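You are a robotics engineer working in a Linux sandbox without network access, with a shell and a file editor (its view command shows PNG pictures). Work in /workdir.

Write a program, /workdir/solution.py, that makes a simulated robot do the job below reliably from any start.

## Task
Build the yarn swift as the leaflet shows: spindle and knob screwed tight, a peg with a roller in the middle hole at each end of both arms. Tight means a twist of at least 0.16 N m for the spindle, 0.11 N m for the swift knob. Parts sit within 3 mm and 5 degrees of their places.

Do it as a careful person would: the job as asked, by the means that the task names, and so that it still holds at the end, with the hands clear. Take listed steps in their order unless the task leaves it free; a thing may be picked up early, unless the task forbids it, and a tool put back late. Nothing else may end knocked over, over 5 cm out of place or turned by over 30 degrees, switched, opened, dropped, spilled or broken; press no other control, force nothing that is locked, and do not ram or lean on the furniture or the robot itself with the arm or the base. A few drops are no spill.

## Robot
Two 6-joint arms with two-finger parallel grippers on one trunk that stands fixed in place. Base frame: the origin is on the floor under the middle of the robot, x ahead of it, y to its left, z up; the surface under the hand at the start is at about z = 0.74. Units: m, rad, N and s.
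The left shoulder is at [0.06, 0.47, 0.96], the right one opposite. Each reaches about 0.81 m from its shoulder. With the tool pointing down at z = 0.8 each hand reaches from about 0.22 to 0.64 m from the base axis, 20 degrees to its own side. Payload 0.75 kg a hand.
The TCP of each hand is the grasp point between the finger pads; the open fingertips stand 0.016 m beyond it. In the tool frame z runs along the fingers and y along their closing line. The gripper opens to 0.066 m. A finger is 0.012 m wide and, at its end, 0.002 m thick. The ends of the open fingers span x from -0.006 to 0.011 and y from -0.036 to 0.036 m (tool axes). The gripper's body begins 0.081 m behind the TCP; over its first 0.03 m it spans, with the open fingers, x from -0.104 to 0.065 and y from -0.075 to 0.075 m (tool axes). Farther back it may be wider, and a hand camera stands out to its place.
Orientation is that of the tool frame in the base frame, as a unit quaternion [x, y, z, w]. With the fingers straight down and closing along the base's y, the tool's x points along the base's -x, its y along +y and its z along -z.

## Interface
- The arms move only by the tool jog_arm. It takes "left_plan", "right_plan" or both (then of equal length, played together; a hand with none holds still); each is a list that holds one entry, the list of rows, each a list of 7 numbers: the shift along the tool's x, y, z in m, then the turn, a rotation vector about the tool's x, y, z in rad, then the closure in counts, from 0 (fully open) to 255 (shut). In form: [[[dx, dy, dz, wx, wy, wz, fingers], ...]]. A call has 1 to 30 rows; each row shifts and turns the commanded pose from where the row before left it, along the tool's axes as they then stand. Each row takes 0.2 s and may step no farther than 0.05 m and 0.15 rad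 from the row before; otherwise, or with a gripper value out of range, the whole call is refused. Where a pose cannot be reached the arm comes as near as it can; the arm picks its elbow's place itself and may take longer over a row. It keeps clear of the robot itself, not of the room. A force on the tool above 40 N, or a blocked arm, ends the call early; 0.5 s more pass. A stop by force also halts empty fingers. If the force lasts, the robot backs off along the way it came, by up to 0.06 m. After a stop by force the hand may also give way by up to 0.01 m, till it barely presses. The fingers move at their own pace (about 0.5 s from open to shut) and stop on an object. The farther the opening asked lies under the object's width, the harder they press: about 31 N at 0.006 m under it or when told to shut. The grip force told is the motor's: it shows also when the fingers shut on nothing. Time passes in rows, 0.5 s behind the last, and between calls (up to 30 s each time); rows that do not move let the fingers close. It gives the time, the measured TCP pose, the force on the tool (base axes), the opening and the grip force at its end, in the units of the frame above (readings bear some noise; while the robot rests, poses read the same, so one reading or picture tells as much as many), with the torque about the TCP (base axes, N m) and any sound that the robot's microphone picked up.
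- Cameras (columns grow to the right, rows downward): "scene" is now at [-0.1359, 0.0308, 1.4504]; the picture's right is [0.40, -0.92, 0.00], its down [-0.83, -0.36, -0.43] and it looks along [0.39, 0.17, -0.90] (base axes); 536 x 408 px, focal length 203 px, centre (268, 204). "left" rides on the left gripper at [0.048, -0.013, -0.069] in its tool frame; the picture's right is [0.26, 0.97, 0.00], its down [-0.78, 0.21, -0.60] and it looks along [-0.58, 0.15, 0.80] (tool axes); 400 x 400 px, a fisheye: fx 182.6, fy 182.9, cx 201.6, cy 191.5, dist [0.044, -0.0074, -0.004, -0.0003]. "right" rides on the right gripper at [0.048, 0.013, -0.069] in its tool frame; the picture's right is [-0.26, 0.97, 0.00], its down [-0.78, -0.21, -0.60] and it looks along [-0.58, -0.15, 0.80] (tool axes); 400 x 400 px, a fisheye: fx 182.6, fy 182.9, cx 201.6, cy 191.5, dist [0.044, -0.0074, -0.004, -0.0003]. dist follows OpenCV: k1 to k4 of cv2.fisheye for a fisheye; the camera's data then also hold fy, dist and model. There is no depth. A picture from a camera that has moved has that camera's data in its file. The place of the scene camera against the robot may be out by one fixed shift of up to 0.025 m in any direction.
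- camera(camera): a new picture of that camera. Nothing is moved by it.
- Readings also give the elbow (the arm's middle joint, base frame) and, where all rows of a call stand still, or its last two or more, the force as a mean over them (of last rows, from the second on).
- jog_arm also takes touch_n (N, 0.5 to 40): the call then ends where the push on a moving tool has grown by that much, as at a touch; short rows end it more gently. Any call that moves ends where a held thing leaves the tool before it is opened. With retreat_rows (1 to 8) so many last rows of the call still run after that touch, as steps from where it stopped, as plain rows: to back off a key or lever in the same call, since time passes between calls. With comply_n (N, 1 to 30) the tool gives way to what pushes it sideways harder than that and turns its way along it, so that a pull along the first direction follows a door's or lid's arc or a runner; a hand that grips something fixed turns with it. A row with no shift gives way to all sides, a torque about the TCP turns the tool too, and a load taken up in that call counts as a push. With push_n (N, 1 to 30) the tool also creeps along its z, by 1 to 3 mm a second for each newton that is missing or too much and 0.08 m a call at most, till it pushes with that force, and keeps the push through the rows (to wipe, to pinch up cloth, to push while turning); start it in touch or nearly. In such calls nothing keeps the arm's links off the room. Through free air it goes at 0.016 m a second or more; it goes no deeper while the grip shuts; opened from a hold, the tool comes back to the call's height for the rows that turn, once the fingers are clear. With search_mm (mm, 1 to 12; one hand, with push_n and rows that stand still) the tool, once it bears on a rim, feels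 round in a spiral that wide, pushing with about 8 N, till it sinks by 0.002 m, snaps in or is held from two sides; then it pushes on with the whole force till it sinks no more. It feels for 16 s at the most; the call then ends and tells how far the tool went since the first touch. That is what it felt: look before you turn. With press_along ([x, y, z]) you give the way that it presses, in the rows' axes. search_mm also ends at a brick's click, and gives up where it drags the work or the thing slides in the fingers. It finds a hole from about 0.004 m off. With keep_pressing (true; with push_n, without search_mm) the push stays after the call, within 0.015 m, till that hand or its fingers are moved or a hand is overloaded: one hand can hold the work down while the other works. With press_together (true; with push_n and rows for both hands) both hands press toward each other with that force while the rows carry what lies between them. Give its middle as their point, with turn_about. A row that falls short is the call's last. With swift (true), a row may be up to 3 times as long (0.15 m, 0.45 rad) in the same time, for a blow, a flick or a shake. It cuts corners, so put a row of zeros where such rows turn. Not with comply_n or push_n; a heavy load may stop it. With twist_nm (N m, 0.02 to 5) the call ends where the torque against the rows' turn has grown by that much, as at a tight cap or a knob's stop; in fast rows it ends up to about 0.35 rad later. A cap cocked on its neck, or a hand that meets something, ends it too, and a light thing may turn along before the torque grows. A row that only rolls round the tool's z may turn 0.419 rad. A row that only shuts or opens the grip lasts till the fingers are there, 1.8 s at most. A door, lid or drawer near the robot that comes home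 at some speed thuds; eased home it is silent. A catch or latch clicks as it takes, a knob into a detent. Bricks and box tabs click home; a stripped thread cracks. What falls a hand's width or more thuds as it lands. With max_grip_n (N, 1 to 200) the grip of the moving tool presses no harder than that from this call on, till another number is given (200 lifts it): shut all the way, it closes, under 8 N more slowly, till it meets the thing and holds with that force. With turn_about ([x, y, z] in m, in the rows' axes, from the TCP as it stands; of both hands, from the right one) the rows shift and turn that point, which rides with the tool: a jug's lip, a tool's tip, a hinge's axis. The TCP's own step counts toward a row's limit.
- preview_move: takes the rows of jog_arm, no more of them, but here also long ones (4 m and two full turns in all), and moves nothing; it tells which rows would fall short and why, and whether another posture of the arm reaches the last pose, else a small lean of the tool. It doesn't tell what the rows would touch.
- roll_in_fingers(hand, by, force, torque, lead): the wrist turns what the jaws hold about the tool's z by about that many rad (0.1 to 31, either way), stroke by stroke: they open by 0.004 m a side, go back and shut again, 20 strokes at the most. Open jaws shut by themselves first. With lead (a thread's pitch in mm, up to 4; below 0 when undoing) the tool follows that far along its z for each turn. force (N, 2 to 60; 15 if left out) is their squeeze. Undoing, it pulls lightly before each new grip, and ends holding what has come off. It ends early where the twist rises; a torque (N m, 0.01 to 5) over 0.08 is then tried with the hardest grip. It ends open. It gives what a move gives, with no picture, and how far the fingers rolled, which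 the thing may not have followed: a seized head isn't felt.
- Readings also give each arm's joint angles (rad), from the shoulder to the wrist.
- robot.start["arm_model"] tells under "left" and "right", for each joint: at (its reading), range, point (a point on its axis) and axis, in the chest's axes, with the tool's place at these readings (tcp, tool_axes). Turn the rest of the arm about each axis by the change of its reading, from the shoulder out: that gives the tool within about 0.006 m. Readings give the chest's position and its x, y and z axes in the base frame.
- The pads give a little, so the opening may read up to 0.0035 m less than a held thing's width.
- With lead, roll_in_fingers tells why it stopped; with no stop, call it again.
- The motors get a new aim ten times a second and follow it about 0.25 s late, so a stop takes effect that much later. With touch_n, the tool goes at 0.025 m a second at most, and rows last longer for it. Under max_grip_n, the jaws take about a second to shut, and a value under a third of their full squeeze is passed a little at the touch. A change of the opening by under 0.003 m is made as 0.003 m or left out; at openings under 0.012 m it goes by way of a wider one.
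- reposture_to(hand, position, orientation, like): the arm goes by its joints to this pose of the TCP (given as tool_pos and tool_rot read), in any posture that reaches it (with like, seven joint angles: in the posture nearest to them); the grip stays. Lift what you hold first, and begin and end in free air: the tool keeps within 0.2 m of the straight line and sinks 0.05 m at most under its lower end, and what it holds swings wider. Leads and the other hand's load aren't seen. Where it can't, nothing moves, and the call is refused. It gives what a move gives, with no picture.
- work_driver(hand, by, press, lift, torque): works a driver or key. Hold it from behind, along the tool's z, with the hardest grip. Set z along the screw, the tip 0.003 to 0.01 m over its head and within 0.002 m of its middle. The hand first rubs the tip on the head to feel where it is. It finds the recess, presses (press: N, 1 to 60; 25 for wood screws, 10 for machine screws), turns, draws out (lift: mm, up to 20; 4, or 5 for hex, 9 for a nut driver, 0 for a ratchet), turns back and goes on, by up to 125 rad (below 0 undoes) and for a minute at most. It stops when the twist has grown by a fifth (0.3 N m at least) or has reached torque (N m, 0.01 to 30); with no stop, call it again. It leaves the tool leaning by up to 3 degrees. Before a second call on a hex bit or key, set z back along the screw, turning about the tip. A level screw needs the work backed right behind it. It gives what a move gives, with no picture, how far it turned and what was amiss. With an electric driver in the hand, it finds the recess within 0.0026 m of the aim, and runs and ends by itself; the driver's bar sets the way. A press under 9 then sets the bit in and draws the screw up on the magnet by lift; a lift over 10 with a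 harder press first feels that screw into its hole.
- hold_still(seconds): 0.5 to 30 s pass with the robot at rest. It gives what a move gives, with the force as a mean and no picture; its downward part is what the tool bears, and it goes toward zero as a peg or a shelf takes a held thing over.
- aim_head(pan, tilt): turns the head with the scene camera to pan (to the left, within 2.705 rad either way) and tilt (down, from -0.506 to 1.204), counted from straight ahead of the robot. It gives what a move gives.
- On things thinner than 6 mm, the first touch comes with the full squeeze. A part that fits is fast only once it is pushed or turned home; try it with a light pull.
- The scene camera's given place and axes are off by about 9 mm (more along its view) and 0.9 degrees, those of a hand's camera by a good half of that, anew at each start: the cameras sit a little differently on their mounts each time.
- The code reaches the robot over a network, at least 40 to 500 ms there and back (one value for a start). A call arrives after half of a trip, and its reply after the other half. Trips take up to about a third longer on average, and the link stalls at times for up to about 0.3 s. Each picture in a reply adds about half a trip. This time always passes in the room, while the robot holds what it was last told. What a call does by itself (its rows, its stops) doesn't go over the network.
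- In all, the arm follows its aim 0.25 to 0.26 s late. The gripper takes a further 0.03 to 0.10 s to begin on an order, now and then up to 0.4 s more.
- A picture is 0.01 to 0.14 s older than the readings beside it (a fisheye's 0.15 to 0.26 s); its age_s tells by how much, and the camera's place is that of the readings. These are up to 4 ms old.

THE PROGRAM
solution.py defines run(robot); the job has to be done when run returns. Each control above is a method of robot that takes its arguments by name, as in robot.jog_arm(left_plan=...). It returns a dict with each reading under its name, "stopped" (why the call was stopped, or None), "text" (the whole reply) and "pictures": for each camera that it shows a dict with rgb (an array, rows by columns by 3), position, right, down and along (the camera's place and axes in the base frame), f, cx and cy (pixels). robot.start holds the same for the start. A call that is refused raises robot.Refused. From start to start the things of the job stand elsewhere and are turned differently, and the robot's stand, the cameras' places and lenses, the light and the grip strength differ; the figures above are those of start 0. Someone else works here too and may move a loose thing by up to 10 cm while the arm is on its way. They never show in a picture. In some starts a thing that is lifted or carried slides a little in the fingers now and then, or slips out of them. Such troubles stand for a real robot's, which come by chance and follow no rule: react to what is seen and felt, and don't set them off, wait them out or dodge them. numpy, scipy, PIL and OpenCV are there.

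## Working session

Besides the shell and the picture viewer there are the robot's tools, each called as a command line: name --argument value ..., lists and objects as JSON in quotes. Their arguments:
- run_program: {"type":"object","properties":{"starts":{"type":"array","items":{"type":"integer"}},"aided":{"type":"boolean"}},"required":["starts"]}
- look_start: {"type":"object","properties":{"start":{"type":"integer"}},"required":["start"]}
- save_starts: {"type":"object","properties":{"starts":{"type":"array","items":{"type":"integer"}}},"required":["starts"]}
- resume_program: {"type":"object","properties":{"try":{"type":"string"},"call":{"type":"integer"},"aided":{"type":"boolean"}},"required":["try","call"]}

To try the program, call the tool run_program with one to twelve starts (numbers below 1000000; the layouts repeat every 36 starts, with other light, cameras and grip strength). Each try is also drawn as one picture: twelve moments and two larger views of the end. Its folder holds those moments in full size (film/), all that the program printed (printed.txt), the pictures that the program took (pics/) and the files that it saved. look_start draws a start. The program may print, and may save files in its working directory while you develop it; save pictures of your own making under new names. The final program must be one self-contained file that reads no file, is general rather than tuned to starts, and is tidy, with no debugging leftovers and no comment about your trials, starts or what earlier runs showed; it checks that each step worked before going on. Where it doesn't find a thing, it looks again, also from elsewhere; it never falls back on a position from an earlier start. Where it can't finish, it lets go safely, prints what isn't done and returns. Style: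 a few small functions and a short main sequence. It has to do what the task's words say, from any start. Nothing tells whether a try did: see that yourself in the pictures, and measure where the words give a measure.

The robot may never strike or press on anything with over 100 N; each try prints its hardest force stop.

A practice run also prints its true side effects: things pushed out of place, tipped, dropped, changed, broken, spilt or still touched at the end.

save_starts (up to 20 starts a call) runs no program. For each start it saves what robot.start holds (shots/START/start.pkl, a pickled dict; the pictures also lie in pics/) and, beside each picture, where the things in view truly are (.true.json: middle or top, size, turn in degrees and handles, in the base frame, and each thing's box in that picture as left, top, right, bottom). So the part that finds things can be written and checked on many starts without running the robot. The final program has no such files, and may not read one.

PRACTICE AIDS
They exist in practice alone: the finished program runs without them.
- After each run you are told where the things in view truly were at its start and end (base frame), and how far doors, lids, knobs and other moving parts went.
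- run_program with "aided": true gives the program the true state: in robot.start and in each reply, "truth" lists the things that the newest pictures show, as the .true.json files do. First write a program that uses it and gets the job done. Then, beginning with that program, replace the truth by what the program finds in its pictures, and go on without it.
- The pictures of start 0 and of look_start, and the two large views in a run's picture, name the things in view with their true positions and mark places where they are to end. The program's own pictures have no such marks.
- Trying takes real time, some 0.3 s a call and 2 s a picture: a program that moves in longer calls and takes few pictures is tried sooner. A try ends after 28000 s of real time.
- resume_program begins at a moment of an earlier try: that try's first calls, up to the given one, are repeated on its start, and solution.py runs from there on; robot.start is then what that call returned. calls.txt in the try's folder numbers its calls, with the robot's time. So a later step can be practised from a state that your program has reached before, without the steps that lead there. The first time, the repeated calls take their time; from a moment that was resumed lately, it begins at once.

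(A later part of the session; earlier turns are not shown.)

```bash
cd /workdir && cat src/i_work.py && cat dev/why.py
```

```text
# ---------------------------------------------------------------- screwing, pressing and turning

SWING = 2.6  # rad that the wrist turns to either side


def stroke(arm, part, level, push, idle, goal, step):
    """Grips a screw part anew and turns it clockwise until the twist beyond the idle one reaches the goal.

    Gives the highest such twist that was felt steadily, and adds the readings of free running to idle.
    """
    def tools(angles):
        point = np.r_[part.pose[:2, 3], part.parent.pose[2, 3] + level]
        return frame(point) @ turned(Z, heading(point - shoulder(arm.side)) + angles) @ DOWN @ frame(-TIP)

    loose = HOLDS[part.kind][0].width + 16 * MM
    if norm(apply(arm.pose, TIP) - apply(tools(0), TIP)) > .01:
        go(arm, raised(tools(SWING), .1))
        arm.grip(loose)
        see(arm, part, 0)
    else:
        arm.run(arm.joints_for(raised(tools(np.arange(SWING, arm.joints[5] - .14, -.14)[::-1]), .003)))
    arm.approach(raised(tools(SWING), .02), .5)
    see(arm, part, .3)
    arm.approach(tools(SWING), .5)
    arm.grip(0)
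    angle, best, heavy = SWING, 0., 0.
    while angle > step - SWING and best < goal and heavy < 1.2:
        arm.run(arm.joints_for(tools(angle - step * np.array([1, 2, 3]) / 3)), push)
        angle, twist = angle - step, arm.twist - np.median(idle)
        if twist > .07:
            twist = arm.steady_twist() - np.median(idle)
        if twist > .06:
            best, heavy, step = max(best, twist), heavy + step, .1
            say('twist', angle, twist, arm.force, (apply(arm.pose, TIP)[2] - TABLE) / MM)  #dev
        elif not heavy:
            idle.append(arm.twist)
    say('STROKE', part.kind, part.local[2, 3] / MM, 'turned', SWING - angle, 'idle', np.median(idle), 'best', best, arm.force, (apply(arm.pose, TIP)[2] - TABLE) / MM, arm.opening / MM)  #dev
    arm.line(arm.pose)
    arm.grip(loose)
    unsettle(part)
    return best


def screw_tight(arm, part, home, level, push, needed):
    """Screws a part down to its home height until two strokes have felt more than the needed twist."""
    idle, twists = [.04], []

    def attempt():
        goal, left = needed + max(.065 - .01 * len(twists), .01), part.local[2, 3] - home * MM
        twists.append(stroke(arm, part, level * MM, push, idle, goal, .1 if twists else .25 if left < 2 * MM else .42))
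        if twists[-1] < .1:
            twists.clear()
            part.local = raised(part.local, -np.clip(left, 0, .8 * MM))
        return sum(twist > goal for twist in twists) > 1 and part.local[2, 3] < (home + min(len(twists), 4)) * MM

    persist(arm.world, attempt, 20)
    arm.line(raised(arm.pose, top_of(part) + .02 - apply(arm.pose, TIP)[2]), .01)
    part.build_in(home * MM)
    see(arm, part, .3)
    checkpoint(arm.world, 'tight ' + part.kind)  #dev


class Notch(Seat):
    """The foot's close seat in the base, which is too light to be felt for.

    The foot straddles the base beside the notch, dips one edge in, pushes the far wall along a little and is levelled.
    """

    beside = frame(-7 * MM * Y)

    def receive(self, arm, tool):
        arm.line(raised(tool, .014), .003)
        say('astride', mm(gap(tool, arm.pose)), arm.force)  #dev
        if height_over(arm, tool) > .017:
            return False
        keys, edge = [(0, 14, 0), (0, 5.5, 18), (10, 5.5, 15), (15, 5, 0)], np.array([0, 14, 10]) * MM
        stages = np.vstack([np.linspace(*pair, 9)[1:] for pair in zip(keys, keys[1:])])
        steps = [frame(edge + (shift * Y + height * Z) * MM) @ turned(X, -roll * DEG) for shift, height, roll in stages]
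        tools = self.pose @ steps @ frame(-edge) @ inv(self.pose) @ tool
        arm.run(arm.joints_for(tools))
        say('levelled', mm(gap(tools[-1], arm.pose)), arm.force)  #dev
        self.parent.local = frame(self.miss(arm.load)[:3] * (1, 1, 0)) @ self.parent.local
        return super().receive(arm, raised(tools[-1], -.005))


class Hole(Seat):
    """A peg's tight hole in one of the swift's arms, which dips under a push."""

    def __init__(self, bar, x):
        super().__init__(bar, at(4, 0, x), 16)

    def has(self, peg):
        """Whether the peg stands in the hole, deep or not."""
        miss = self.miss(peg)
        return peg.parent is self.parent and not peg.missing and norm(miss[:2]) < 4 * MM and norm(miss[3:5]) < 12 * DEG

    def bear_down(self, arm, tool, most, wiggle, beyond):
        """Pushes harder and harder toward this pose of the tool, going along with the dip; tells if the peg went in."""
        hub, mouth = apply(self.parent.pose, .01 * Z), apply(self.pose, .01 * Z)
        axis, turns = unit(np.cross(Z, mouth - hub)), np.arange(1, 13) * np.pi / 4
        leans = frame(R=rot(np.c_[np.cos(turns), np.sin(turns), 0 * turns] * np.sin(turns / 3)[:, None] * wiggle * DEG))

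        def dipped(degrees, height, lean=np.eye(4)):
            return frame(hub) @ turned(axis, degrees * DEG) @ frame(mouth - hub) @ lean @ frame(-mouth) @ raised(tool, height)

        proud = height_over(arm, tool)
        arm.run(arm.joints_for(dipped(np.linspace(1, 4.5, 6), proud)))
        for push in np.arange(2, most + 1, 1.5):
            dip = 5 + .15 * push
            arm.run(arm.joints_for(dipped(dip, height_over(arm, dipped(dip, 0)), leans)), push)
            proud = height_over(arm, dipped(dip, 0))
            say('press', push, proud / MM, arm.force, near_truth(self.pose[:3, 3]))  #dev
            if proud < -beyond or push > 6 and proud > 14.5 * MM:
                break
        arm.run(arm.joints_for(dipped(np.linspace(dip - 1, .5, 6), proud)))
        return proud < 14.5 * MM

    def receive(self, arm, tool):
        arm.line(raised(tool, 11 * MM), .003)
        return self.bear_down(arm, tool, most=14, wiggle=3, beyond=4 * MM)

    def expect(self, peg):
        peg.put(self.parent, raised(self.pose, MM), spread(.2, .2, 3, 1.5, 1.5, 0))


def press(peg, hole):
    """Pushes a peg, which the grip could not get all the way in, on with the shut fingertips."""
    world, top = peg.world, apply(hole.pose, peg.high * Z)
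    ways = [(arm, facing(arm, top, heading(top - shoulder(arm.side)) / DEG, tilt) @ frame(-TIP - X * min(tilt / 2, 4) * MM))
            for arm in world.arms for tilt in (0, 8, 16, 24, 32, 40)]
    relief = Relief(world, but=[peg])
    arm, tool = min(ways, key=lambda way: strain(way[0], raised(way[1], [.05]), 0, relief) + norm(way[0].pose[:3, 3] - top))

    def over_top(height):
        return frame(apply(peg.pose, peg.high * Z) - top + height * Z) @ tool

    go(arm, over_top(.035))
    arm.grip(WIDE)
    see_from_both_sides(arm, peg)
    say('PRESSED', mm(hole.miss(peg)), near_truth(top))  #dev
    if hole.miss(peg)[2] < 2.2 * MM or not hole.has(peg):
        return hole.has(peg)
    peg.mishaps += 1
    arm.grip(0)
    for trust in (1, .5):
        arm.approach(over_top(.025), trust)
    see(arm, peg, .3)
    arm.approach(over_top(.004), .5)
    arm.line(over_top(-.002), .002)
    hole.bear_down(arm, over_top(-hole.miss(peg)[2]), most=21.5, wiggle=.7, beyond=peg.mishaps * MM)
    arm.line(raised(tool, .045), .006)
    arm.grip(.03)
    hole.expect(peg)
    unsettle(peg)
    see(arm, peg, 0)
    return False


def turn_arms(arm, pale, yaw):
    """Turns the swift's arms, one of them between the open fingers, to this heading on the base."""
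    def attempt():
        angle = wrap(yaw - heading(pale.local[:3, 0]))
        if abs(angle) < 3 * DEG:
            return True
        hub = frame(pale.pose[:3, 3]) @ turned(Z, heading(pale.pose[:3, 0]))
        cages = turned(Z, np.arange(4) * np.pi / 2)[:, None] @ frame((.075, 0, .011)) @ turned(Z, [0, np.pi]) @ DOWN @ frame(-TIP)
        arcs = hub @ turned(Z, angle * np.sin(np.linspace(0, np.pi / 2, int(abs(angle) / .06) + 4))) @ np.vstack(cages)[:, None]
        relief = Relief(arm.world)
        arc = arcs[np.argmin(strain(arm, arcs[:, 0], .045, relief) + strain(arm, raised(arcs, .1), .045, relief).max(1))]
        grasp = inv(pale.pose) @ arc[0]
        bar = pale if abs(grasp[0, 3]) > abs(grasp[1, 3]) else arm.world.all(RED)[0]
        go(arm, raised(arc[0], .05))
        arm.grip(.05)
        see(arm, bar, 0)
        arm.approach(raised(pale.pose @ grasp, .02), 1)
        arm.line(pale.pose @ grasp, .005)
        arm.grip(.031)
        pale.local = pale.local @ turned(Z, angle)
        arm.run(arm.joints_for(arc))
        arm.grip(.05)
        arm.line(raised(arm.pose, .05), .01)
        unsettle(pale)
        see(arm, bar, 0)
        say('TURNED', heading(pale.local[:3, 0]) / DEG)  #dev

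    persist(arm.world, attempt)


# ---------------------------------------------------------------- the place for the swift

def choose_site(base, foot):
    """A pose for the base where the arms can turn, both hands reach one end, and little has to be moved."""
    world = base.world
    small = [part for part in world.parts if part.kind not in OBLONG and part.parent is None]
    spots = lattice((.39, .04, TABLE), (.5, .34, TABLE), .01)
    sites = frame(spots)[:, None] @ turned(Z, np.arange(-200, -20, 7.5) * DEG)
    fixed, everything = Relief(world, but=[base, foot, *small, *world.all(SPINDLE)]), Relief(world, but=[base, *small])
    sweep = np.vstack(apply(turned(Z, np.arange(120) * 3 * DEG), lattice((.06, 0, .06), (.196, 0, .06), .02)))
    cost = 2. * ~everything.bare_under(base, sites, .02)
    for margin, price in ((.008, NEVER), (.016, 1), (.03, .3)):
        cost += price * ((fixed.room(spots[:, None] + sweep, margin) < 0)[:, None] | ~fixed.bare_under(base, sites, margin)
                         | ~fixed.bare_under(foot, sites @ at(0, 90), margin))
    offsets = abs(apply(inv(sites), np.array([part.centre for part in small]))[..., :2])
    cost += .4 * ((offsets.max(-1) < .19) & (offsets.min(-1) < .055)).sum(-1)
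    for point, side, reach in ((.15 * X, -1, .55), (0 * X, 1, .5)):
        cost += 12 * (norm((apply(sites, point[None]) - shoulder(side))[..., 0, :2], axis=-1) - reach).clip(0)
    say('SITE', cost.min(), mm(gap(np.eye(4), np.vstack(sites)[cost.argmin()])))  #dev
    if cost.min() >= NEVER:
        raise DeadEnd("there is no room for the swift")
    return np.vstack(sites)[cost.argmin()]


def built_before(part, site):
    """The pose that a loose part will have in the swift, and the relief once all that comes before it is in place."""
    places = [(BASE, at(0)), (FOOT, at(0, 90)), (SPINDLE, at(7)), (SLEEVE, at(36)), (THRUST, at(56)), (PALE, at(64)),
              (RED, at(64, 90)), (WASHER, at(84)), (KNOB, at(101))]
    places += [(kind, at(z, yaw) @ at(0, 0, 150)) for kind, z in ((PEG, 68), (ROLLER, 84)) for yaw in (90, 180, 270, 0)]
    bodies = [Body(SHAPES[kind], site @ local) for kind, local in places]
    turn = max(number for number, (kind, _) in enumerate(places) if kind == part.kind)
    return bodies[turn].pose, Relief(part.world, but=[part], more=bodies[:turn])


def lay_ready(part, site, in_the_way=False):
    """Moves a part to where it will be easy to fetch, unless it is that already and not in the way."""
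    goal, then = built_before(part, site)
    first, last = holds(part, part.pose, Relief(part.world, but=[part])).min(2), holds(part, goal, then).min(2)
    staying = (holds(part, part.pose, then).min(2) + last).min() + NEVER * in_the_way
    if staying < 3:
        return
    places, best = stopovers(part, then), (staying, None)
    for place in places:
        there = holds(part, place, then).min(2)
        best = min(best, (min((first + there).min(), 5) / 2 + min((there + last).min(), 9 + there.min()), place), key=lambda way: way[0])
    say('ASIDE', part.kind, staying, len(places), best[0])  #dev
    if best[1] is not None:
        bring(part, Seat(None, best[1]))
    elif in_the_way:
        raise DeadEnd(f"there is no room to put the {part.kind} aside")


def clear_site(world, site):
    """Moves aside the parts that lie where the stand will be."""
    for part in world.parts[::-1]:
        if part.kind not in (BASE, PALE, RED, RACK) and part.parent is None:
            ground = CORNER + CELL * np.argwhere(heights_of([part]).T > TABLE + MM)
            x, y = abs((ground - site[:2, 3]) @ site[:2, :2]).T
            covered = (x < .145) & (y < .029) | (part.kind != FOOT) & ((y < .145) & (x < .029) | (np.hypot(x, y) < .075))
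            if covered.any():
                lay_ready(part, site, in_the_way=True)


exec(open('/workdir/dev/relook.py').read())
def show_map(relief,marks=(),name='/workdir/view/a.png'):
    H=relief.widened[0]; im=cv2.applyColorMap((np.sqrt((H-TABLE).clip(0,.3)/.3)*255).astype(np.uint8),cv2.COLORMAP_VIRIDIS)
    for p in marks: cv2.circle(im,tuple(cells(p).tolist()),1,(0,0,255),-1)
    im=np.ascontiguousarray(im[200:950,100:550].transpose(1,0,2)[::-1,::-1]); return im
def table(part,pose,relief,label=''):
    h=holds(part,pose,relief).min(2); o=np.argsort(PITCHES); o=np.concatenate([o+len(o)*k for k in range(h.shape[1]//len(o))])
    for a in (0,1): print(label,'LR'[a],' '.join('%d:%.1f'%(round(PITCHES[k%len(PITCHES)]/DEG),h[a,k]) for k in o if h[a,k]<NEVER))
def resee(run,n,kind,scale=0,k=0):
    A=Again(run); w=A.world(n-1); arm=w.arms[A.log[n][1]['camera']=='right']; A.i=n-1; part=w.all(kind)[k]
    r=sees(arm,part,scale); print(run,n,r,[(p.kind[:6],round(p.shown),round(float(p.found),2)) for p in w.known() if p.shown>8]); return w,part
```

```bash
cd /workdir && cat src/f_plan.py && sed -n 1,426p src/h_skills.py
```

```text
# ---------------------------------------------------------------- room to move

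CELL, CORNER, GRID = 2 * MM, np.array([-.1, -.9]), (1050, 550)
DOWN = turned(Y, np.pi)


def cells(points):
    return ((points[..., :2] - CORNER) / CELL).round().astype(int).clip(0, np.array(GRID[::-1]) - 1)


def disc(radius):
    return cv2.getStructuringElement(cv2.MORPH_ELLIPSE, (2 * round(radius / CELL) + 1,) * 2)


def heights_of(bodies):
    """A map of how high these bodies stand."""
    heights = np.full(GRID, TABLE, np.float32)
    solids = [apply(body.pose, solid.corners) for body in bodies for solid in body.solids]
    for corners in sorted(solids, key=lambda corners: corners[:, 2].max()):
        cv2.fillConvexPoly(heights, cv2.convexHull(cells(corners).astype(np.int32)), corners[:, 2].max())
    return heights


class Relief:
    """The heights of all that stands in the way of a hand."""

    def __init__(self, world, but=(), more=()):
        self.widened = {0: np.maximum(world.backdrop, heights_of([PLATE, MOUNTS, *world.known(but), *more]))}

    def room(self, points, margin):
        """How far the lowest of these points is above all that stands within the margin."""
        if margin not in self.widened:
            self.widened[margin] = cv2.dilate(self.widened[0], disc(margin))
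        column, row = np.moveaxis(cells(points), -1, 0)
        return (points[..., 2] - self.widened[margin][row, column]).min(-1)

    def bare_under(self, body, poses, margin):
        """Whether the table is free under a body in each of these poses."""
        points = apply(poses, lattice(body.low, body.high, .02))
        return self.room(points * (1, 1, 0) + (TABLE + MM) * Z, margin) > 0


def lattice(low, high, spacing):
    counts = np.ceil(np.subtract(high, low) / spacing).astype(int) + 1
    return np.array(list(itertools.product(*map(np.linspace, low, high, counts))))


def finger_points(opening):
    ends = np.array([solid.corners for solid in fingers(opening)]).reshape(2, 2, 2, 2, 3)
    along, across = np.array([0, .06, .13, .2, .3, .42, .55, .7, .85, 1, 1.15]), np.linspace(0, 1, 5)
    return np.einsum("ai,bj,faybk->fyijk", [1 - along, along], [1 - across, across], ends).reshape(-1, 3)


HOUSING = np.vstack([lattice((-104, -75, -81), (65, 75, -81), 22), lattice((-104, -75, -150), (65, 75, -115), 45),
                     lattice((35, -28, -66), (62, 28, -66), 28), lattice((-45, -45, -240), (45, 45, -190), 45)]) * MM


def way_to(arm, goal, obstacles=()):
    """Joint angles that take the hand up, over all that is in the way, and down to a pose; none if it is blocked."""
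    load, start = arm.load, arm.pose
    relief = Relief(arm.world, load.family() if load else (), obstacles)
    points = np.vstack([HOUSING, finger_points(arm.opening)[::4]])
    if load:
        points = np.vstack([points, apply(load.local, lattice(load.low, load.high, .03))])
    elbow = np.clip(min(arm.joints[2], arm.joints_for(goal)[2]), LOWEST[2], .7)
    unsure = any(part.missing for part in arm.world.parts)
    for margin, level, bow in itertools.product((.02, .004), np.arange(.9 if unsure else .78, 1.1, .02), (0, -.06, .06, -.12)):
        tops = [raised(pose, max(0, level - pose[2, 3])) for pose in (start, goal)]
        first, last = arm.joints_for(np.array(tops), elbow).clip(LOWEST, HIGHEST)
        middle = backward(arm.side, frame(bow * X) @ forward(arm.side, (first + last) / 2)[0], elbow)
        share = np.linspace(0, 1, int(max(abs(last - first).max() / .12, norm(gap(*tops)[:3]) / .03)) + 2)[:, None]
        across = (first + share * (last - first) + share * (1 - share) * (4 * middle - 2 * (first + last))).clip(LOWEST, HIGHEST)
        if relief.room(apply(arm.pose_at(across), points), margin).min() > .018:
            up, down = (arm.joints_for(between(*ends, .025), elbow) for ends in ((start, tops[0]), (tops[1], goal)))
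            return np.vstack([up, across[1:], down]).clip(LOWEST, HIGHEST)
    return []


def travel(arm, goal):
    if not len(way := way_to(arm, goal)):
        raise Trouble("no free way for the hand")
    arm.run(way)


# ---------------------------------------------------------------- choosing grasps

TIP = np.array([3.5, 0, 16.9]) * MM
PITCHES = np.array([0, *[sign * angle for angle in (10, 20, 28, 35, 45, 55, 65, 78, 90, 102, 115, 125, 135, 150, 165)
                         for sign in (1, -1)], 180]) * DEG
NEVER = 1e3


class Hold:
    """Where the pads take a part, how far the fingertips go beyond, its width there, and the prices of some pitches."""

    def __init__(self, along, height, bite, width, prices=((0, 0),)):
        self.point, self.bite, self.width = np.array([along, 0, height]) * MM, bite * MM, width * MM
        self.prices = np.interp(PITCHES / DEG, *zip(*prices))[:, None]


HARD_TO_SEE = (-102, 2), (-90, 0), (-20, 0), (10, .5), (90, .5), (102, 2)
BY_THE_STUB = Hold(0, 8, 4, 8, ((-102, 1.2), (-101, NEVER), (101, NEVER), (102, 1.2)))
HOLDS = {
    **dict.fromkeys(BARS, [Hold(33, 10, 5, 28)]), SPINDLE: [Hold(0, 26, 6, 28), BY_THE_STUB], SLEEVE: [Hold(0, 10, 6, 26)],
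    THRUST: [Hold(0, 5, 4, 44)], WASHER: [Hold(0, 5, 4, 26)], KNOB: [Hold(0, 9, 6, 34)], RACK: [Hold(0, 18, 8, 60)],
    PEG: [Hold(0, 58, 7, 10, HARD_TO_SEE)], ROLLER: [Hold(0, 49, 9, 32, HARD_TO_SEE)]}


def twins(part, pose):
    """The poses in which the part looks and fits the same."""
    if part.kind in OBLONG:
        return pose @ turned(Z, [0, np.pi] if part.kind in BARS else [0])
    level = np.arctan2(pose[2, 1], pose[2, 0]) if abs(pose[2, 2]) < .7 else 0
    poses = pose @ turned(Z, level + np.arange(24) * 15 * DEG)
    return poses if part.kind in (SPINDLE, KNOB) else np.vstack([poses, poses @ raised(DOWN, part.high[2])])


def tool_on(hold, poses, pitch):
    """The tool's poses for holding a part that has these poses, drawn back so that the fingertips clear the table."""
    tools = poses @ frame(hold.point) @ turned(Y, pitch) @ DOWN @ frame(hold.bite * Z - TIP)
    tips = np.vstack([solid.corners[:4] for solid in fingers(hold.width + 10 * MM)])
    low = (TABLE + MM - apply(tools, tips)[..., 2].min(-1)) / np.maximum(-tools[..., 2, 2], .1)
    return tools @ frame(np.multiply.outer(low.clip(0, hold.bite), -Z))


def strain(arm, tools, opening, relief):
    """How awkward these poses of the tool are: tilted, near a joint's limit or close to things."""
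    cost, some = np.full(tools.shape[:-2], NEVER), tools[..., 2, 2] < -.3
    some[some] = leeway(backward(arm.side, tools[some])) > -.1
    if some.any():
        joints = arm.joints_for(tools[some])
        lifted = arm.joints_for(raised(tools[some], .09))
        free = np.min([leeway(joints), (joints[:, 2] - LOWEST[2]) / 2.5, (lifted[:, 2] - LOWEST[2]) / 2 + .04], 0)
        cost[some] = (2 * np.arccos(-tools[some, 2, 2].clip(-1, 1)) ** 2 + .03 * joints[:, 5] ** 2
                      + np.interp(free, (.02, .07, .3), (5, 1, 0), left=NEVER))
    tips = finger_points(opening)
    for points, beside, below, price in ((tips, 0, -3, NEVER), (HOUSING, 4, 0, NEVER), (tips, 2, 0, 4), (HOUSING, 10, 4, 4),
                                         (tips, 6, 0, .6), (HOUSING, 20, 12, .6), (tips, 10, 0, .3)):
        some = cost < NEVER
        cost[some] += price * (relief.room(apply(tools[some], points), beside * MM) < below * MM)
    return cost


def holds(part, pose, relief):
    """The strain of holding a part in this pose, for each arm, each hold at each pitch, and each twin pose."""
    poses = twins(part, pose)
    return np.hstack([[strain(arm, tool_on(hold, poses, PITCHES[:, None]), hold.width + 14 * MM, relief) + hold.prices
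                       for arm in part.world.arms] for hold in HOLDS[part.kind]])


def resting(part, spot, yaw=0., lying=False):
    """The pose of a part that stands or lies on the table with its middle over this spot."""
    pose = turned(Z, yaw) @ turned(Y, (98 if part.kind == SPINDLE else 90) * DEG * lying)
    corners = apply(pose, np.vstack([solid.corners for solid in part.solids]))
    return frame([*(spot[:2] - apply(pose, (part.low + part.high) / 2)[:2]), TABLE - corners[:, 2].min()]) @ pose


def free_places(part, relief, middle, count, yaw=0., lying=False):
    """Poses of a part on bare table, well apart, near this middle and if possible with room around."""
    spots = lattice((.24, -.45), (.58, .85), .012)
    poses = frame(np.c_[spots, np.zeros(len(spots))]) @ resting(part, np.zeros(2), yaw, lying)
    cost, found = norm((spots - middle[:2]) * [.6, 1], axis=1), []
    for margin, price in ((.01, NEVER), (.02, .06), (.035, .04)):
        cost[cost < NEVER] += price * ~relief.bare_under(part, poses[cost < NEVER], margin)
    while len(found) < count and cost.min() < NEVER:
        found.append(poses[cost.argmin()])
        cost[norm(spots - spots[cost.argmin()], axis=1) < .06] = NEVER
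    return found


def stopovers(part, relief):
    """Poses on the table in which a part could be set down and taken anew."""
    stands = part.kind not in (SPINDLE, PEG)
    lies = part.kind not in OBLONG and (part.pose[2, 2] < .7 or not stands)
    stops = []
    for middle in np.array([(.32, 0), (.36, .45), (.36, -.25)]):
        stops += free_places(part, relief, middle, stands * (4 if middle[1] else 7))
        for yaw in np.arange(8 if lies or part.kind in OBLONG else 0) * np.pi / 4:
            stops += free_places(part, relief, middle, 2, yaw, lies)
    return stops


def route(part, goal, without=()):
    """The easiest way to bring a part to a goal, if need be setting it down to change hand or grasp.

    Gives the strain and the first leg: the arm, the hold, the tool's pose on the part and the stopover, if any.
    """
    world = part.world
    relief = Relief(world, but=[*part.family(), *without])
    first, last = holds(part, part.pose, relief), holds(part, goal, relief).min(2)
    first += world.random.random(first.shape) * max(part.mishaps - 1, 0)  # what keeps failing is tried another way
    stops = [None] + (stopovers(part, relief) if (first.min(2) + last).min() > 2 else [])
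    ends = [last] + [holds(part, stop, relief).min(2) + .7 for stop in stops[1:]]
    ends = np.array(ends)
    onward = np.r_[0, [NEVER] * (len(ends) - 1)]
    for _ in range(2):
        onward = np.minimum(onward, ((ends[:, None] + ends).min((2, 3)) + onward).min(1))
    total = first + (ends + onward[:, None, None])[..., None]
    stop, arm, way, twin = np.unravel_index(total.argmin(), total.shape)
    hold, pitch = HOLDS[part.kind][way // len(PITCHES)], PITCHES[way % len(PITCHES)]
    grasp = inv(part.pose) @ tool_on(hold, twins(part, part.pose)[twin], pitch)
    say('route', part.kind, total.min(), 'stop', stop, world.arms[arm].name, 'pitch', pitch / DEG, 'width', hold.width / MM)  #dev
    return total.min(), world.arms[arm], hold, grasp, stops[stop]


# ---------------------------------------------------------------- looking around

# Places of the hand (x, y and yaw in degrees) from which the cameras see all of the table.
POSTS = [(.34, .82, 0), (.48, .8, 90), (.5, .58, 90), (.58, .6, 0), (.33, .47, 0), (.48, .4, -90), (.55, .2, 0),
         (.43, .17, -90), (.32, .12, 0), (.32, -.05, 0), (.32, -.28, 0), (.45, -.33, 90), (.55, -.14, 0), (.42, -.12, 90)]
FAR_POSTS = [(.72, .7, -60), (.7, .15, -60), (.72, -.3, 20)]


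def facing(arm, point, yaw=0., tilt=0.):
    """A pose with the fingers down, tilted away from the shoulder."""
    away = heading(point - shoulder(arm.side))
    return frame(point) @ turned(Z, away) @ turned(Y, -tilt * DEG) @ turned(Z, yaw * DEG - away) @ DOWN


def park(arm):
    rest = facing(arm, np.array([.38, .12 + .48 * arm.side, .97]))
    if norm(gap(arm.pose, rest)[:3]) > .05:
        travel(arm, rest)


def go(arm, pose):
    """Clears the other hand away and moves this one to a pose in free air."""
    park(arm.other)
    travel(arm, pose)
    arm.regain_aim()


def look_from(world, x, y, yaw, needed=.7):
    """Seeks the missing parts from high over a place, or from as near to it as a hand comes."""
    arm = world.arms[int(y < 0)]
    away = np.array([max(x, .3), y, .96]) - shoulder(arm.side)
    poses = np.array([facing(arm, shoulder(arm.side) + unit(away) * reach, yaw, np.interp(reach, (.52, .72), (0, 45)))
                      for reach in min(norm(away), .7) - np.arange(0, .2, .02)])
    go(arm, poses[np.argmax(Relief(world).room(apply(poses, np.vstack([HOUSING, TIP])), .03) > .02)])
    arm.grip(WIDE)
    view = arm.picture()
    world.follow(view)
    spot_missing(view, world, needed)
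    tell_feet_apart(view, world)
    return view


def find_missing(world):
    """Looks for missing parts where they last were, then all over the table, each round from other places."""
    for needed, shift in ((.7, (-.02, .03, 25)), (.62, (.03, -.04, -25)), (.55, (-.05, 0, 50))):
        last_seen = [(*part.centre[:2], yaw) for yaw in (0, 80) for part in world.known() if part.missing]
        for post in last_seen[:4] + POSTS[::-1] + FAR_POSTS:
            missing = [part.kind for part in world.parts if part.missing]
            if not missing:
                return
            say('MISSING', missing)  #dev
            look_from(world, *np.add(post, shift), needed)
    raise DeadEnd(f"the {missing[0]} is not to be found")


# ---------------------------------------------------------------- handling a part

GRIPPED = spread(.8, .3, .6, .2, .5, .3)  # how far a part may shift as the fingers shut on it
IN_FINGERS = spread(.25, .03, .25, .05, .25, .05)  # and then between two looks
IN_SEAT = spread(.5, .5, 1.5, 1, 1, 1)
PLAY = {BASE: 1.5 * ON_TABLE, RACK: 2 * ON_TABLE, FOOT: spread(.1, .1, 0, 0, 0, .7),
        PALE: spread(.1, .1, 0, .4, .4, 3), RED: spread(.1, .1, 0, .2, .2, .7)}
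ENGAGED = {FOOT: 18, ROLLER: 40}  # mm past its entry from which a part slides home by itself, if not 8
RETRIES = np.array([(0, 0), (1.5, 0), (-1.5, 0), (0, 1.5), (0, -1.5)]) * MM  # shifts across the tool


class Seat:
    """Where a part belongs on another one, or on the table; entry is the height in mm at which they first meet."""

    def __init__(self, parent, local, entry=0.):
        self.parent, self.local, self.entry = parent, local, entry * MM

    pose = Node.pose
    beside = np.eye(4)  # where a part enters, against its final pose

    def over(self, pose, height):
        """A pose drawn back along the seat's axis."""
        return frame(height * (self.pose[:3, 2] if self.parent else Z)) @ pose

    def miss(self, part):
        """The step from the nearest of the part's right poses to its actual one."""
        return min((gap(twin, part.pose) for twin in twins(part, self.pose)), key=norm)

    def has(self, part):
        miss = self.miss(part)
        near = norm(miss[:3] / (3, 3, 5)) < (1 if self.parent else 5) * MM and norm(miss[3:5]) < 6 * DEG
        return near and part.parent is self.parent and not part.missing

    def receive(self, arm, tool):
        """Lowers the held part until the tool has this pose, feeling around where it catches.

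        Tells if it is in, or so far in that it slides home by itself.
< truncated lines 298-308 >
...ded
                stirs += 1
                stir(arm, self.over(tool, height + MM), (3 + 2 * stirs if roller else 1.5 + stirs) * MM)
                before, height = height, height_over(arm, tool)
                say('sink', stirs, height / MM, mm(gap(self.over(tool, height), arm.pose)), arm.force)  #dev
        arm.run(arm.joints_for(np.array([tool] * 3)), 4 if self.parent and not roller else 1)
        return True

    def expect(self, part):
        """Notes where a part should come to rest once it is let go."""
        pose = part.pose @ raised(DOWN, part.high[2]) if part.pose[2, 2] < -.7 else part.pose
        if self.parent:
            upright = turn_onto(pose[:3, 2], self.pose[:3, 2]) @ pose[:3, :3]
            part.put(self.parent, frame(self.pose[:3, 3], upright), IN_SEAT + abs(self.miss(part)[2]) * np.eye(6)[2] / 2)
        elif pose[2, 2] < .7:
            part.put(None, resting(part, part.centre, heading(pose[:3, 2]), True), spread(5, 5, .3, .5, .5, 5), part.centre)
        else:
            part.put(None, resting(part, part.centre, heading(pose[:3, 0])), ON_TABLE)


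def height_over(arm, tool):
    return apply(arm.pose, TIP)[2] - apply(tool, TIP)[2]


def stir(arm, tool, radius):
    """Circles and twists about a pose while pushing down lightly."""
    turns = np.arange(1, 25) * np.pi / 4
    steps = np.c_[np.cos(turns), np.sin(turns), np.zeros((24, 3)), 8 * np.sin(turns * .6)]
    arm.run(arm.joints_for(nudge(tool, steps * radius * np.sin(turns / 6)[:, None])), 4)


def top_of(part):
    return max(apply(member.pose, solid.corners)[:, 2].max() for member in part.family() for solid in member.solids)


def unsettle(part, scale=1.):
    """Allows for the shifts that a touch brings about in all that is joined to this part."""
    for member in part.lineage()[-1].family():
        clamped = member.kind == FOOT and part.world.all(SPINDLE)[0].built_in
        if member.kind in PLAY and not clamped:
            member.loosen(scale * PLAY[member.kind])


def sees(arm, part, scale):
    """Looks whether a part is where it is thought to be; a larger shift is believed only if it fits clearly better."""
    world, view, held = arm.world, arm.picture(), part.parent in arm.world.arms
    doubt = IN_FINGERS if held else IN_SEAT * (not part.built_in) if part.parent or part.pose[2, 2] < .995 else ON_TABLE
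    witnesses = [other for other in part.lineage() if other is part or other.kind == RACK]
    before, fits = world.memory(), []
    for more, belief in zip((0, 8, 25) if held else (0, 4, 10), (1, .72, .65)):
        world.recall(before)
        part.loosen((scale + more) * doubt, TIP if held else None)
        if more and isinstance(part.parent, Part):
            unsettle(part, more / 4)
        found = max([other.found for other in world.follow(view) if other in witnesses], default=0)
        fits.append((found * belief, world.memory()))
        if found > (.65 if held else .5):
            break
    merit, memory = max(fits, key=lambda fit: fit[0])
    if merit != fits[0][0] or merit < .35: say('NOT SEEN' if merit < .35 else 'SHIFTED', part.kind, part.shown, [round(float(f[0]), 2) for f in fits])  #dev
    world.recall(memory if merit > .35 else fits[0][1])
    return merit > .35


def lose(part):
    """Gives a part up for lost, and with it the block that it stood in."""
    root = part.lineage()[-1]
    for member in root.family() if root.kind == RACK else [part]:
        member.missing = root.parent is None
    part.mishaps += 1
    raise Trouble(f"the {part.kind} is not where it was thought to be")


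def see(arm, part, scale):
    if not sees(arm, part, scale):
        lose(part)


def see_from_both_sides(arm, part):
    above = arm.pose
    for side in (1, -1):
        arm.line(above @ frame((.01, side * .045, 0)))
        sees(arm, part, 0)
    arm.line(above)


def watch(arm, part):
    """Looks from the side at what the other hand holds, whose own camera hardly sees it tip in the fingers."""
    world, holder = arm.world, arm.other.pose
    corners = apply(holder, np.vstack([HOUSING, TIP])) / MM + 30 * np.array([X, Y, -X, -Y])[:, None]
    hand = Body([Solid(np.vstack(corners), "finger", step=999)], np.eye(4))
    posts, cost = [], []
    for distance, swing, tilt in itertools.product((.18, .21, .24, .28), (0, -.35, .35, -.7, .7), (20, 35, 50)):
        sight = rot((heading(part.centre - shoulder(arm.side)) + swing) * Z) @ X
        posts.append(facing(arm, part.centre - distance * sight + .11 * Z, heading(sight) / DEG, tilt))
        cost.append(10 * distance - 3 * abs(sight @ holder[:3, 1]))
    cost = np.array(cost) + strain(arm, np.array(posts), WIDE, Relief(world, more=[hand]))
    for best in np.argsort(cost)[:8]:
        if cost[best] < 4 and not arm.load and len(way := way_to(arm, posts[best], [hand])):
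            arm.grip(WIDE)
            arm.run(way)
            before = world.memory()
            if not sees(arm, part, 12):
                world.recall(before)
            say('WATCHED', cost[best], [int(x) for x in np.unravel_index(best, (4, 5, 3))], part.shown, part.found, mm(gap(before[1][world.nodes.index(part)]['local'], part.local)))  #dev
            return arm.run(way[::-1])


def withdrawn(tool, height):
    """A pose of the tool raised along its pads."""
    across = tool[:3, 1]
    return frame(np.multiply.outer(height, unit(Z - across[2] * across))) @ tool


def reach_for(arm, part, hold, grasp):
    """Brings the open fingers down around a part."""
    over = min(top_of(part) - apply(part.pose @ grasp, TIP)[2], .035) + .012
    arm.grip(hold.width + 16 * MM)
    go(arm, raised(part.pose @ grasp, over + .04))
    see(arm, part, 0)
    for trust in (1, .5):
        arm.approach(withdrawn(part.pose @ grasp, over), trust)
    see(arm, part, .3)
    part.handled = True
    for height in (.009, .004, 0):
        arm.line(withdrawn(part.pose @ grasp, height), .005, .5 if height else 0)
        say('at grasp', (apply(arm.pose, TIP) - apply(part.pose @ grasp, TIP)) / MM)  #dev
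        if height_over(arm, part.pose @ grasp) > height + 5 * MM:
            part.mishaps += 1
            raise Trouble(f"the fingers have met something beside the {part.kind}")


def squared(part, hold, tool):
    """The pose of a part once the shutting pads have centred it and turned its long axis their way."""
    across, axis = tool[:3, 1], part.pose[:3, 0 if hold.point[0] else 2]
    held = min(apply(part.pose, hold.point * [(1, 1, 1), (-1, 1, 1)]), key=lambda point: norm(point - tool[:3, 3]))
    turn = turn_onto(axis, unit(axis - axis @ across * across))
    return frame(held - (held - tool[:3, 3]) @ across * across, turn) @ frame(-held) @ part.pose


def lift(arm, part):
    """Lifts a gripped part, first drawing it out if it lies under the robot's plate; gives how far it slid in the fingers."""
    points, gripped = lattice(part.low, part.high, .02), part.local
    inside = PLATE.high[:2] + .015 - abs(apply(part.pose, points)[:, :2])
    if (under := inside[(inside > 0).all(1), 0]).size:
        arm.line(frame((under.max(), 0, .008)) @ arm.pose, .005)
    arm.line(raised(arm.pose, .035), .005)
    sees(arm, part, 0)
    return norm(apply(part.local - gripped, points), axis=1).max()


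def take(arm, part, hold, grasp):
    """Grips a part and lifts it; if it slides in the fingers, it goes back on the table."""
    reach_for(arm, part, hold, grasp)
    arm.grip(0)
    say('GRIP', part.kind, arm.opening / MM)  #dev
    unsettle(part)
    if abs(arm.opening + 1.5 * MM - hold.width) > 4 * MM:
        lose(part)
    place, tool = Seat(part.parent, part.local), arm.pose
    part.put(arm, squared(part, hold, tool), GRIPPED, TIP)
    if lift(arm, part) > .012 and not place.parent:
        arm.line(raised(arm.pose, -height_over(arm, tool)), .005)
        let_go(arm, part, place)
        raise Trouble(f"the {part.kind} slides in the fingers")


def line_up(arm, part, seat, twin, shift):
    """Holds the part just over its seat; gives the tool's pose with the part in place."""
    for attempt in range(7):
        if seat.parent and attempt > 1:
            unsettle(seat.parent, .25)
        (see if seat.parent else sees)(arm, part, 1)
        if seat.parent and seat.parent.lineage()[-1].missing:
            raise Trouble("the swift is not where it was")
        tool = seat.pose @ twin @ inv(part.local)
        aside = shift @ [np.cross(tool[:3, 1], -Z), tool[:3, 1]]
        tool, miss = frame(aside) @ tool, apply(inv(seat.pose), (part.pose @ inv(twin))[:3, 3] - aside)
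        say('LINE UP', miss / MM, gap(seat.pose, part.pose @ inv(twin))[3:] / DEG)  #dev
        if attempt > 1 and norm(miss[:2]) < (.5 + .12 * attempt) * MM or attempt and not seat.parent:
            break
        arm.approach(seat.over(tool, seat.entry + (.004 if attempt else .012)), 1 / min(attempt + 1, 3))
    return tool


def let_go(arm, part, seat):
    """Opens the fingers, draws the hand up and sees where the part has come to rest."""
    arm.line(arm.pose)
    seat.expect(part)
    unsettle(part)
    arm.grip(arm.opening + 14 * MM)
    arm.line(withdrawn(arm.pose, .055), .01)
    see(arm, part, 0)


def placings(part, seat, relief):
    """The strain of putting a held part on its seat, for each twin pose."""
    tools = twins(part, seat.pose) @ inv(part.local)
    return strain(part.parent, raised(tools, 0 if seat.parent else .005), part.parent.opening + 12 * MM, relief)


def put_down(arm, part, seat):
    """Takes the held part to its seat and lowers it, each time a little elsewhere until it goes in."""
    cost = placings(part, seat, Relief(arm.world, but=part.family()))
    if cost.min() >= NEVER:
        raise Trouble(f"the {part.kind} cannot be put in place as it is held")
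    twin = seat.beside @ inv(seat.pose) @ twins(part, seat.pose)[cost.argmin()]
    go(arm, seat.over(seat.pose @ twin @ inv(part.local), seat.entry + .035))
    for shift in RETRIES:
        if seat.parent and part.kind in (SPINDLE, PEG, ROLLER):
            sees(arm, part, 1)
            watch(arm.other, part)
        if seat.parent and part.kind == ROLLER:  # from straight above, it hides its peg
            seat.parent.loosen(spread(0, 0, 0, .7, .7, 0))
            see_from_both_sides(arm, seat.parent)
        if seat.receive(arm, line_up(arm, part, seat, twin, shift)):
            let_go(arm, part, seat)
            say('PLACED', part.kind, mm(seat.miss(part)))  #dev
            return
        say('RETRY', part.kind)  #dev
        arm.line(seat.over(arm.pose, seat.entry + .025 - seat.miss(part)[2]), .005)
        part.loosen(GRIPPED * (1, 1, 1, 1, 6, 1), TIP)
        unsettle(seat.parent)
    raise Trouble(f"the {part.kind} does not go in")


def easiest(seats, cost):
    if not seats:
        raise DeadEnd("there is no room on the table")
    return min(seats, key=cost)


def set_aside(arm):
    """Puts what a hand holds on the table or back into the peg block, wherever that is easiest."""
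    world, part, rack = arm.world, arm.load, arm.world.all(RACK)[0]
    relief = Relief(world, but=part.family())
    seats = [Seat(None, place) for place in stopovers(part, relief)]
    if part.kind in (PEG, SPINDLE):
        seats += [Seat(rack, hole, 18) for hole in free_holes(rack, world.known())]
    put_down(arm, part, easiest(seats, lambda seat: placings(part, seat, relief).min()))


def back_off(world):
    """After a mishap, lifts the hands clear and gives up for lost what they no longer hold."""
    for arm in world.arms:
        if arm.load:
            arm.take_in(arm.robot.hold_still(seconds=1))
        if (part := arm.load) and arm.opening < EMPTY:
            part.put(None, resting(part, part.centre, heading(part.pose[:3, 0])), ON_TABLE)
            part.missing = True
        if not arm.load and arm.closure == 255:
            arm.grip(arm.opening + 12 * MM)
        if arm.pose[2, 3] < .94:
            arm.run(arm.joints_for(withdrawn(arm.pose, [.01, .02, .03, .04])).clip(LOWEST + .15, HIGHEST))
        arm.regain_aim()
    unsettle(world.all(BASE)[0])


def persist(world, attempt, times=8):
    """Repeats an attempt until it tells that its work is done, backing off after each mishap."""
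    trouble = None
    for _ in range(times):
        try:
            if trouble:
                back_off(world)
            trouble = None
            if attempt():
                return
        except Trouble as mishap:
            trouble = mishap
            say('TROUBLE', trouble)  #dev
    raise DeadEnd(trouble or "it does not come out right")


def make_way(part, goal, waiting):
    """Moves aside as little as it takes for a hand to get at a part, but none of those that are waiting for that."""
    world, waiting = part.world, [*waiting, *part.lineage()]
    block = [member for other in world.known(but=waiting) if other.kind == RACK for member in other.family()]
    small = [other for other in world.known(but=waiting) if other.parent is None and other.kind not in OBLONG]
    for others in (small, block, small + block):
        cost, *_, grasp, _ = route(part, goal, without=others)
        if cost < NEVER:
            break
    else:
        raise DeadEnd(f"no hand can get the {part.kind} to its place")
    points = apply(part.pose @ grasp, np.vstack([HOUSING, finger_points(WIDE)]))
    hand = Body([Solid(points[points[:, 2] < TABLE + .11] / MM, "finger", step=999)], np.eye(4))
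    for other in others:
        if other.parent is None and Relief(world, but=world.known(but=other.family())).room(points, .01) < 4 * MM:
            relief = Relief(world, but=other.family(), more=[hand])
            first = holds(other, other.pose, Relief(world, but=other.family())).min(2)
            say('MAKE WAY', other.kind)  #dev
            seats = [Seat(None, place) for place in stopovers(other, relief)]
            bring(other, easiest(seats, lambda seat: (first + holds(other, seat.pose, relief).min(2)).min()), waiting)


def bring(part, seat, waiting=()):
    """Gets a part to its seat, from wherever it is, and the peg block back if that had to make way."""
    world, part.seat, goals = part.world, seat, []
    block, homes = world.all(RACK)[0], []

    def attempt():
        if part.parent not in world.arms:
            find_missing(world)
            if seat.has(part):
                return True
            cost, arm, hold, grasp, stop = route(part, seat.pose)
            if cost >= NEVER:
                homes.append(Seat(None, block.pose))
                return make_way(part, seat.pose, waiting)
            goals[:] = [seat if stop is None else Seat(None, stop)] * 3
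            take(arm, part, hold, grasp)
        if goals:
            put_down(part.parent, part, goals.pop())
        else:
            set_aside(part.parent)
        return seat.has(part)

    persist(world, attempt, 12)
    if homes and part is not block:
        bring(block, homes[0])
    checkpoint(world, 'done ' + part.kind)  #dev
```

```bash
cd /workdir && python3 dev/m.py 3 500 047_257:17:200:200:200 047_257:19:200:200:200 047_257:21:200:200:200 047_257:23:200:200:200 047_168:52:200:200:200 047_168:58:200:200:200 2>&1 | tail -3; cat dev/m.py | head -20
```

```text
import cv2,numpy as np,sys
ims=[]
w=int(sys.argv[2])
for a in sys.argv[3:]:
    s,n,x,y,h=a.split(':'); x,y,h=int(x),int(y),int(h)
    d='/tmp/re' if s=='re' else 'runs/%03d_start%s'%(int(s.split('_')[0]),s.split('_')[1])
    im=cv2.imread('%s/o/%04d.jpg'%(d,int(n)))[3*(y-h):3*(y+h),3*(x-h):3*(x+h)]
    im=cv2.resize(im,(w,w),interpolation=cv2.INTER_CUBIC); cv2.putText(im,s+' '+n,(4,18),0,.6,(0,255,255),2); ims.append(im)
c=int(sys.argv[1])
while len(ims)%c: ims.append(ims[0]*0)
cv2.imwrite('view/a.png',np.vstack([np.hstack(ims[i:i+c]) for i in range(0,len(ims),c)]))
```

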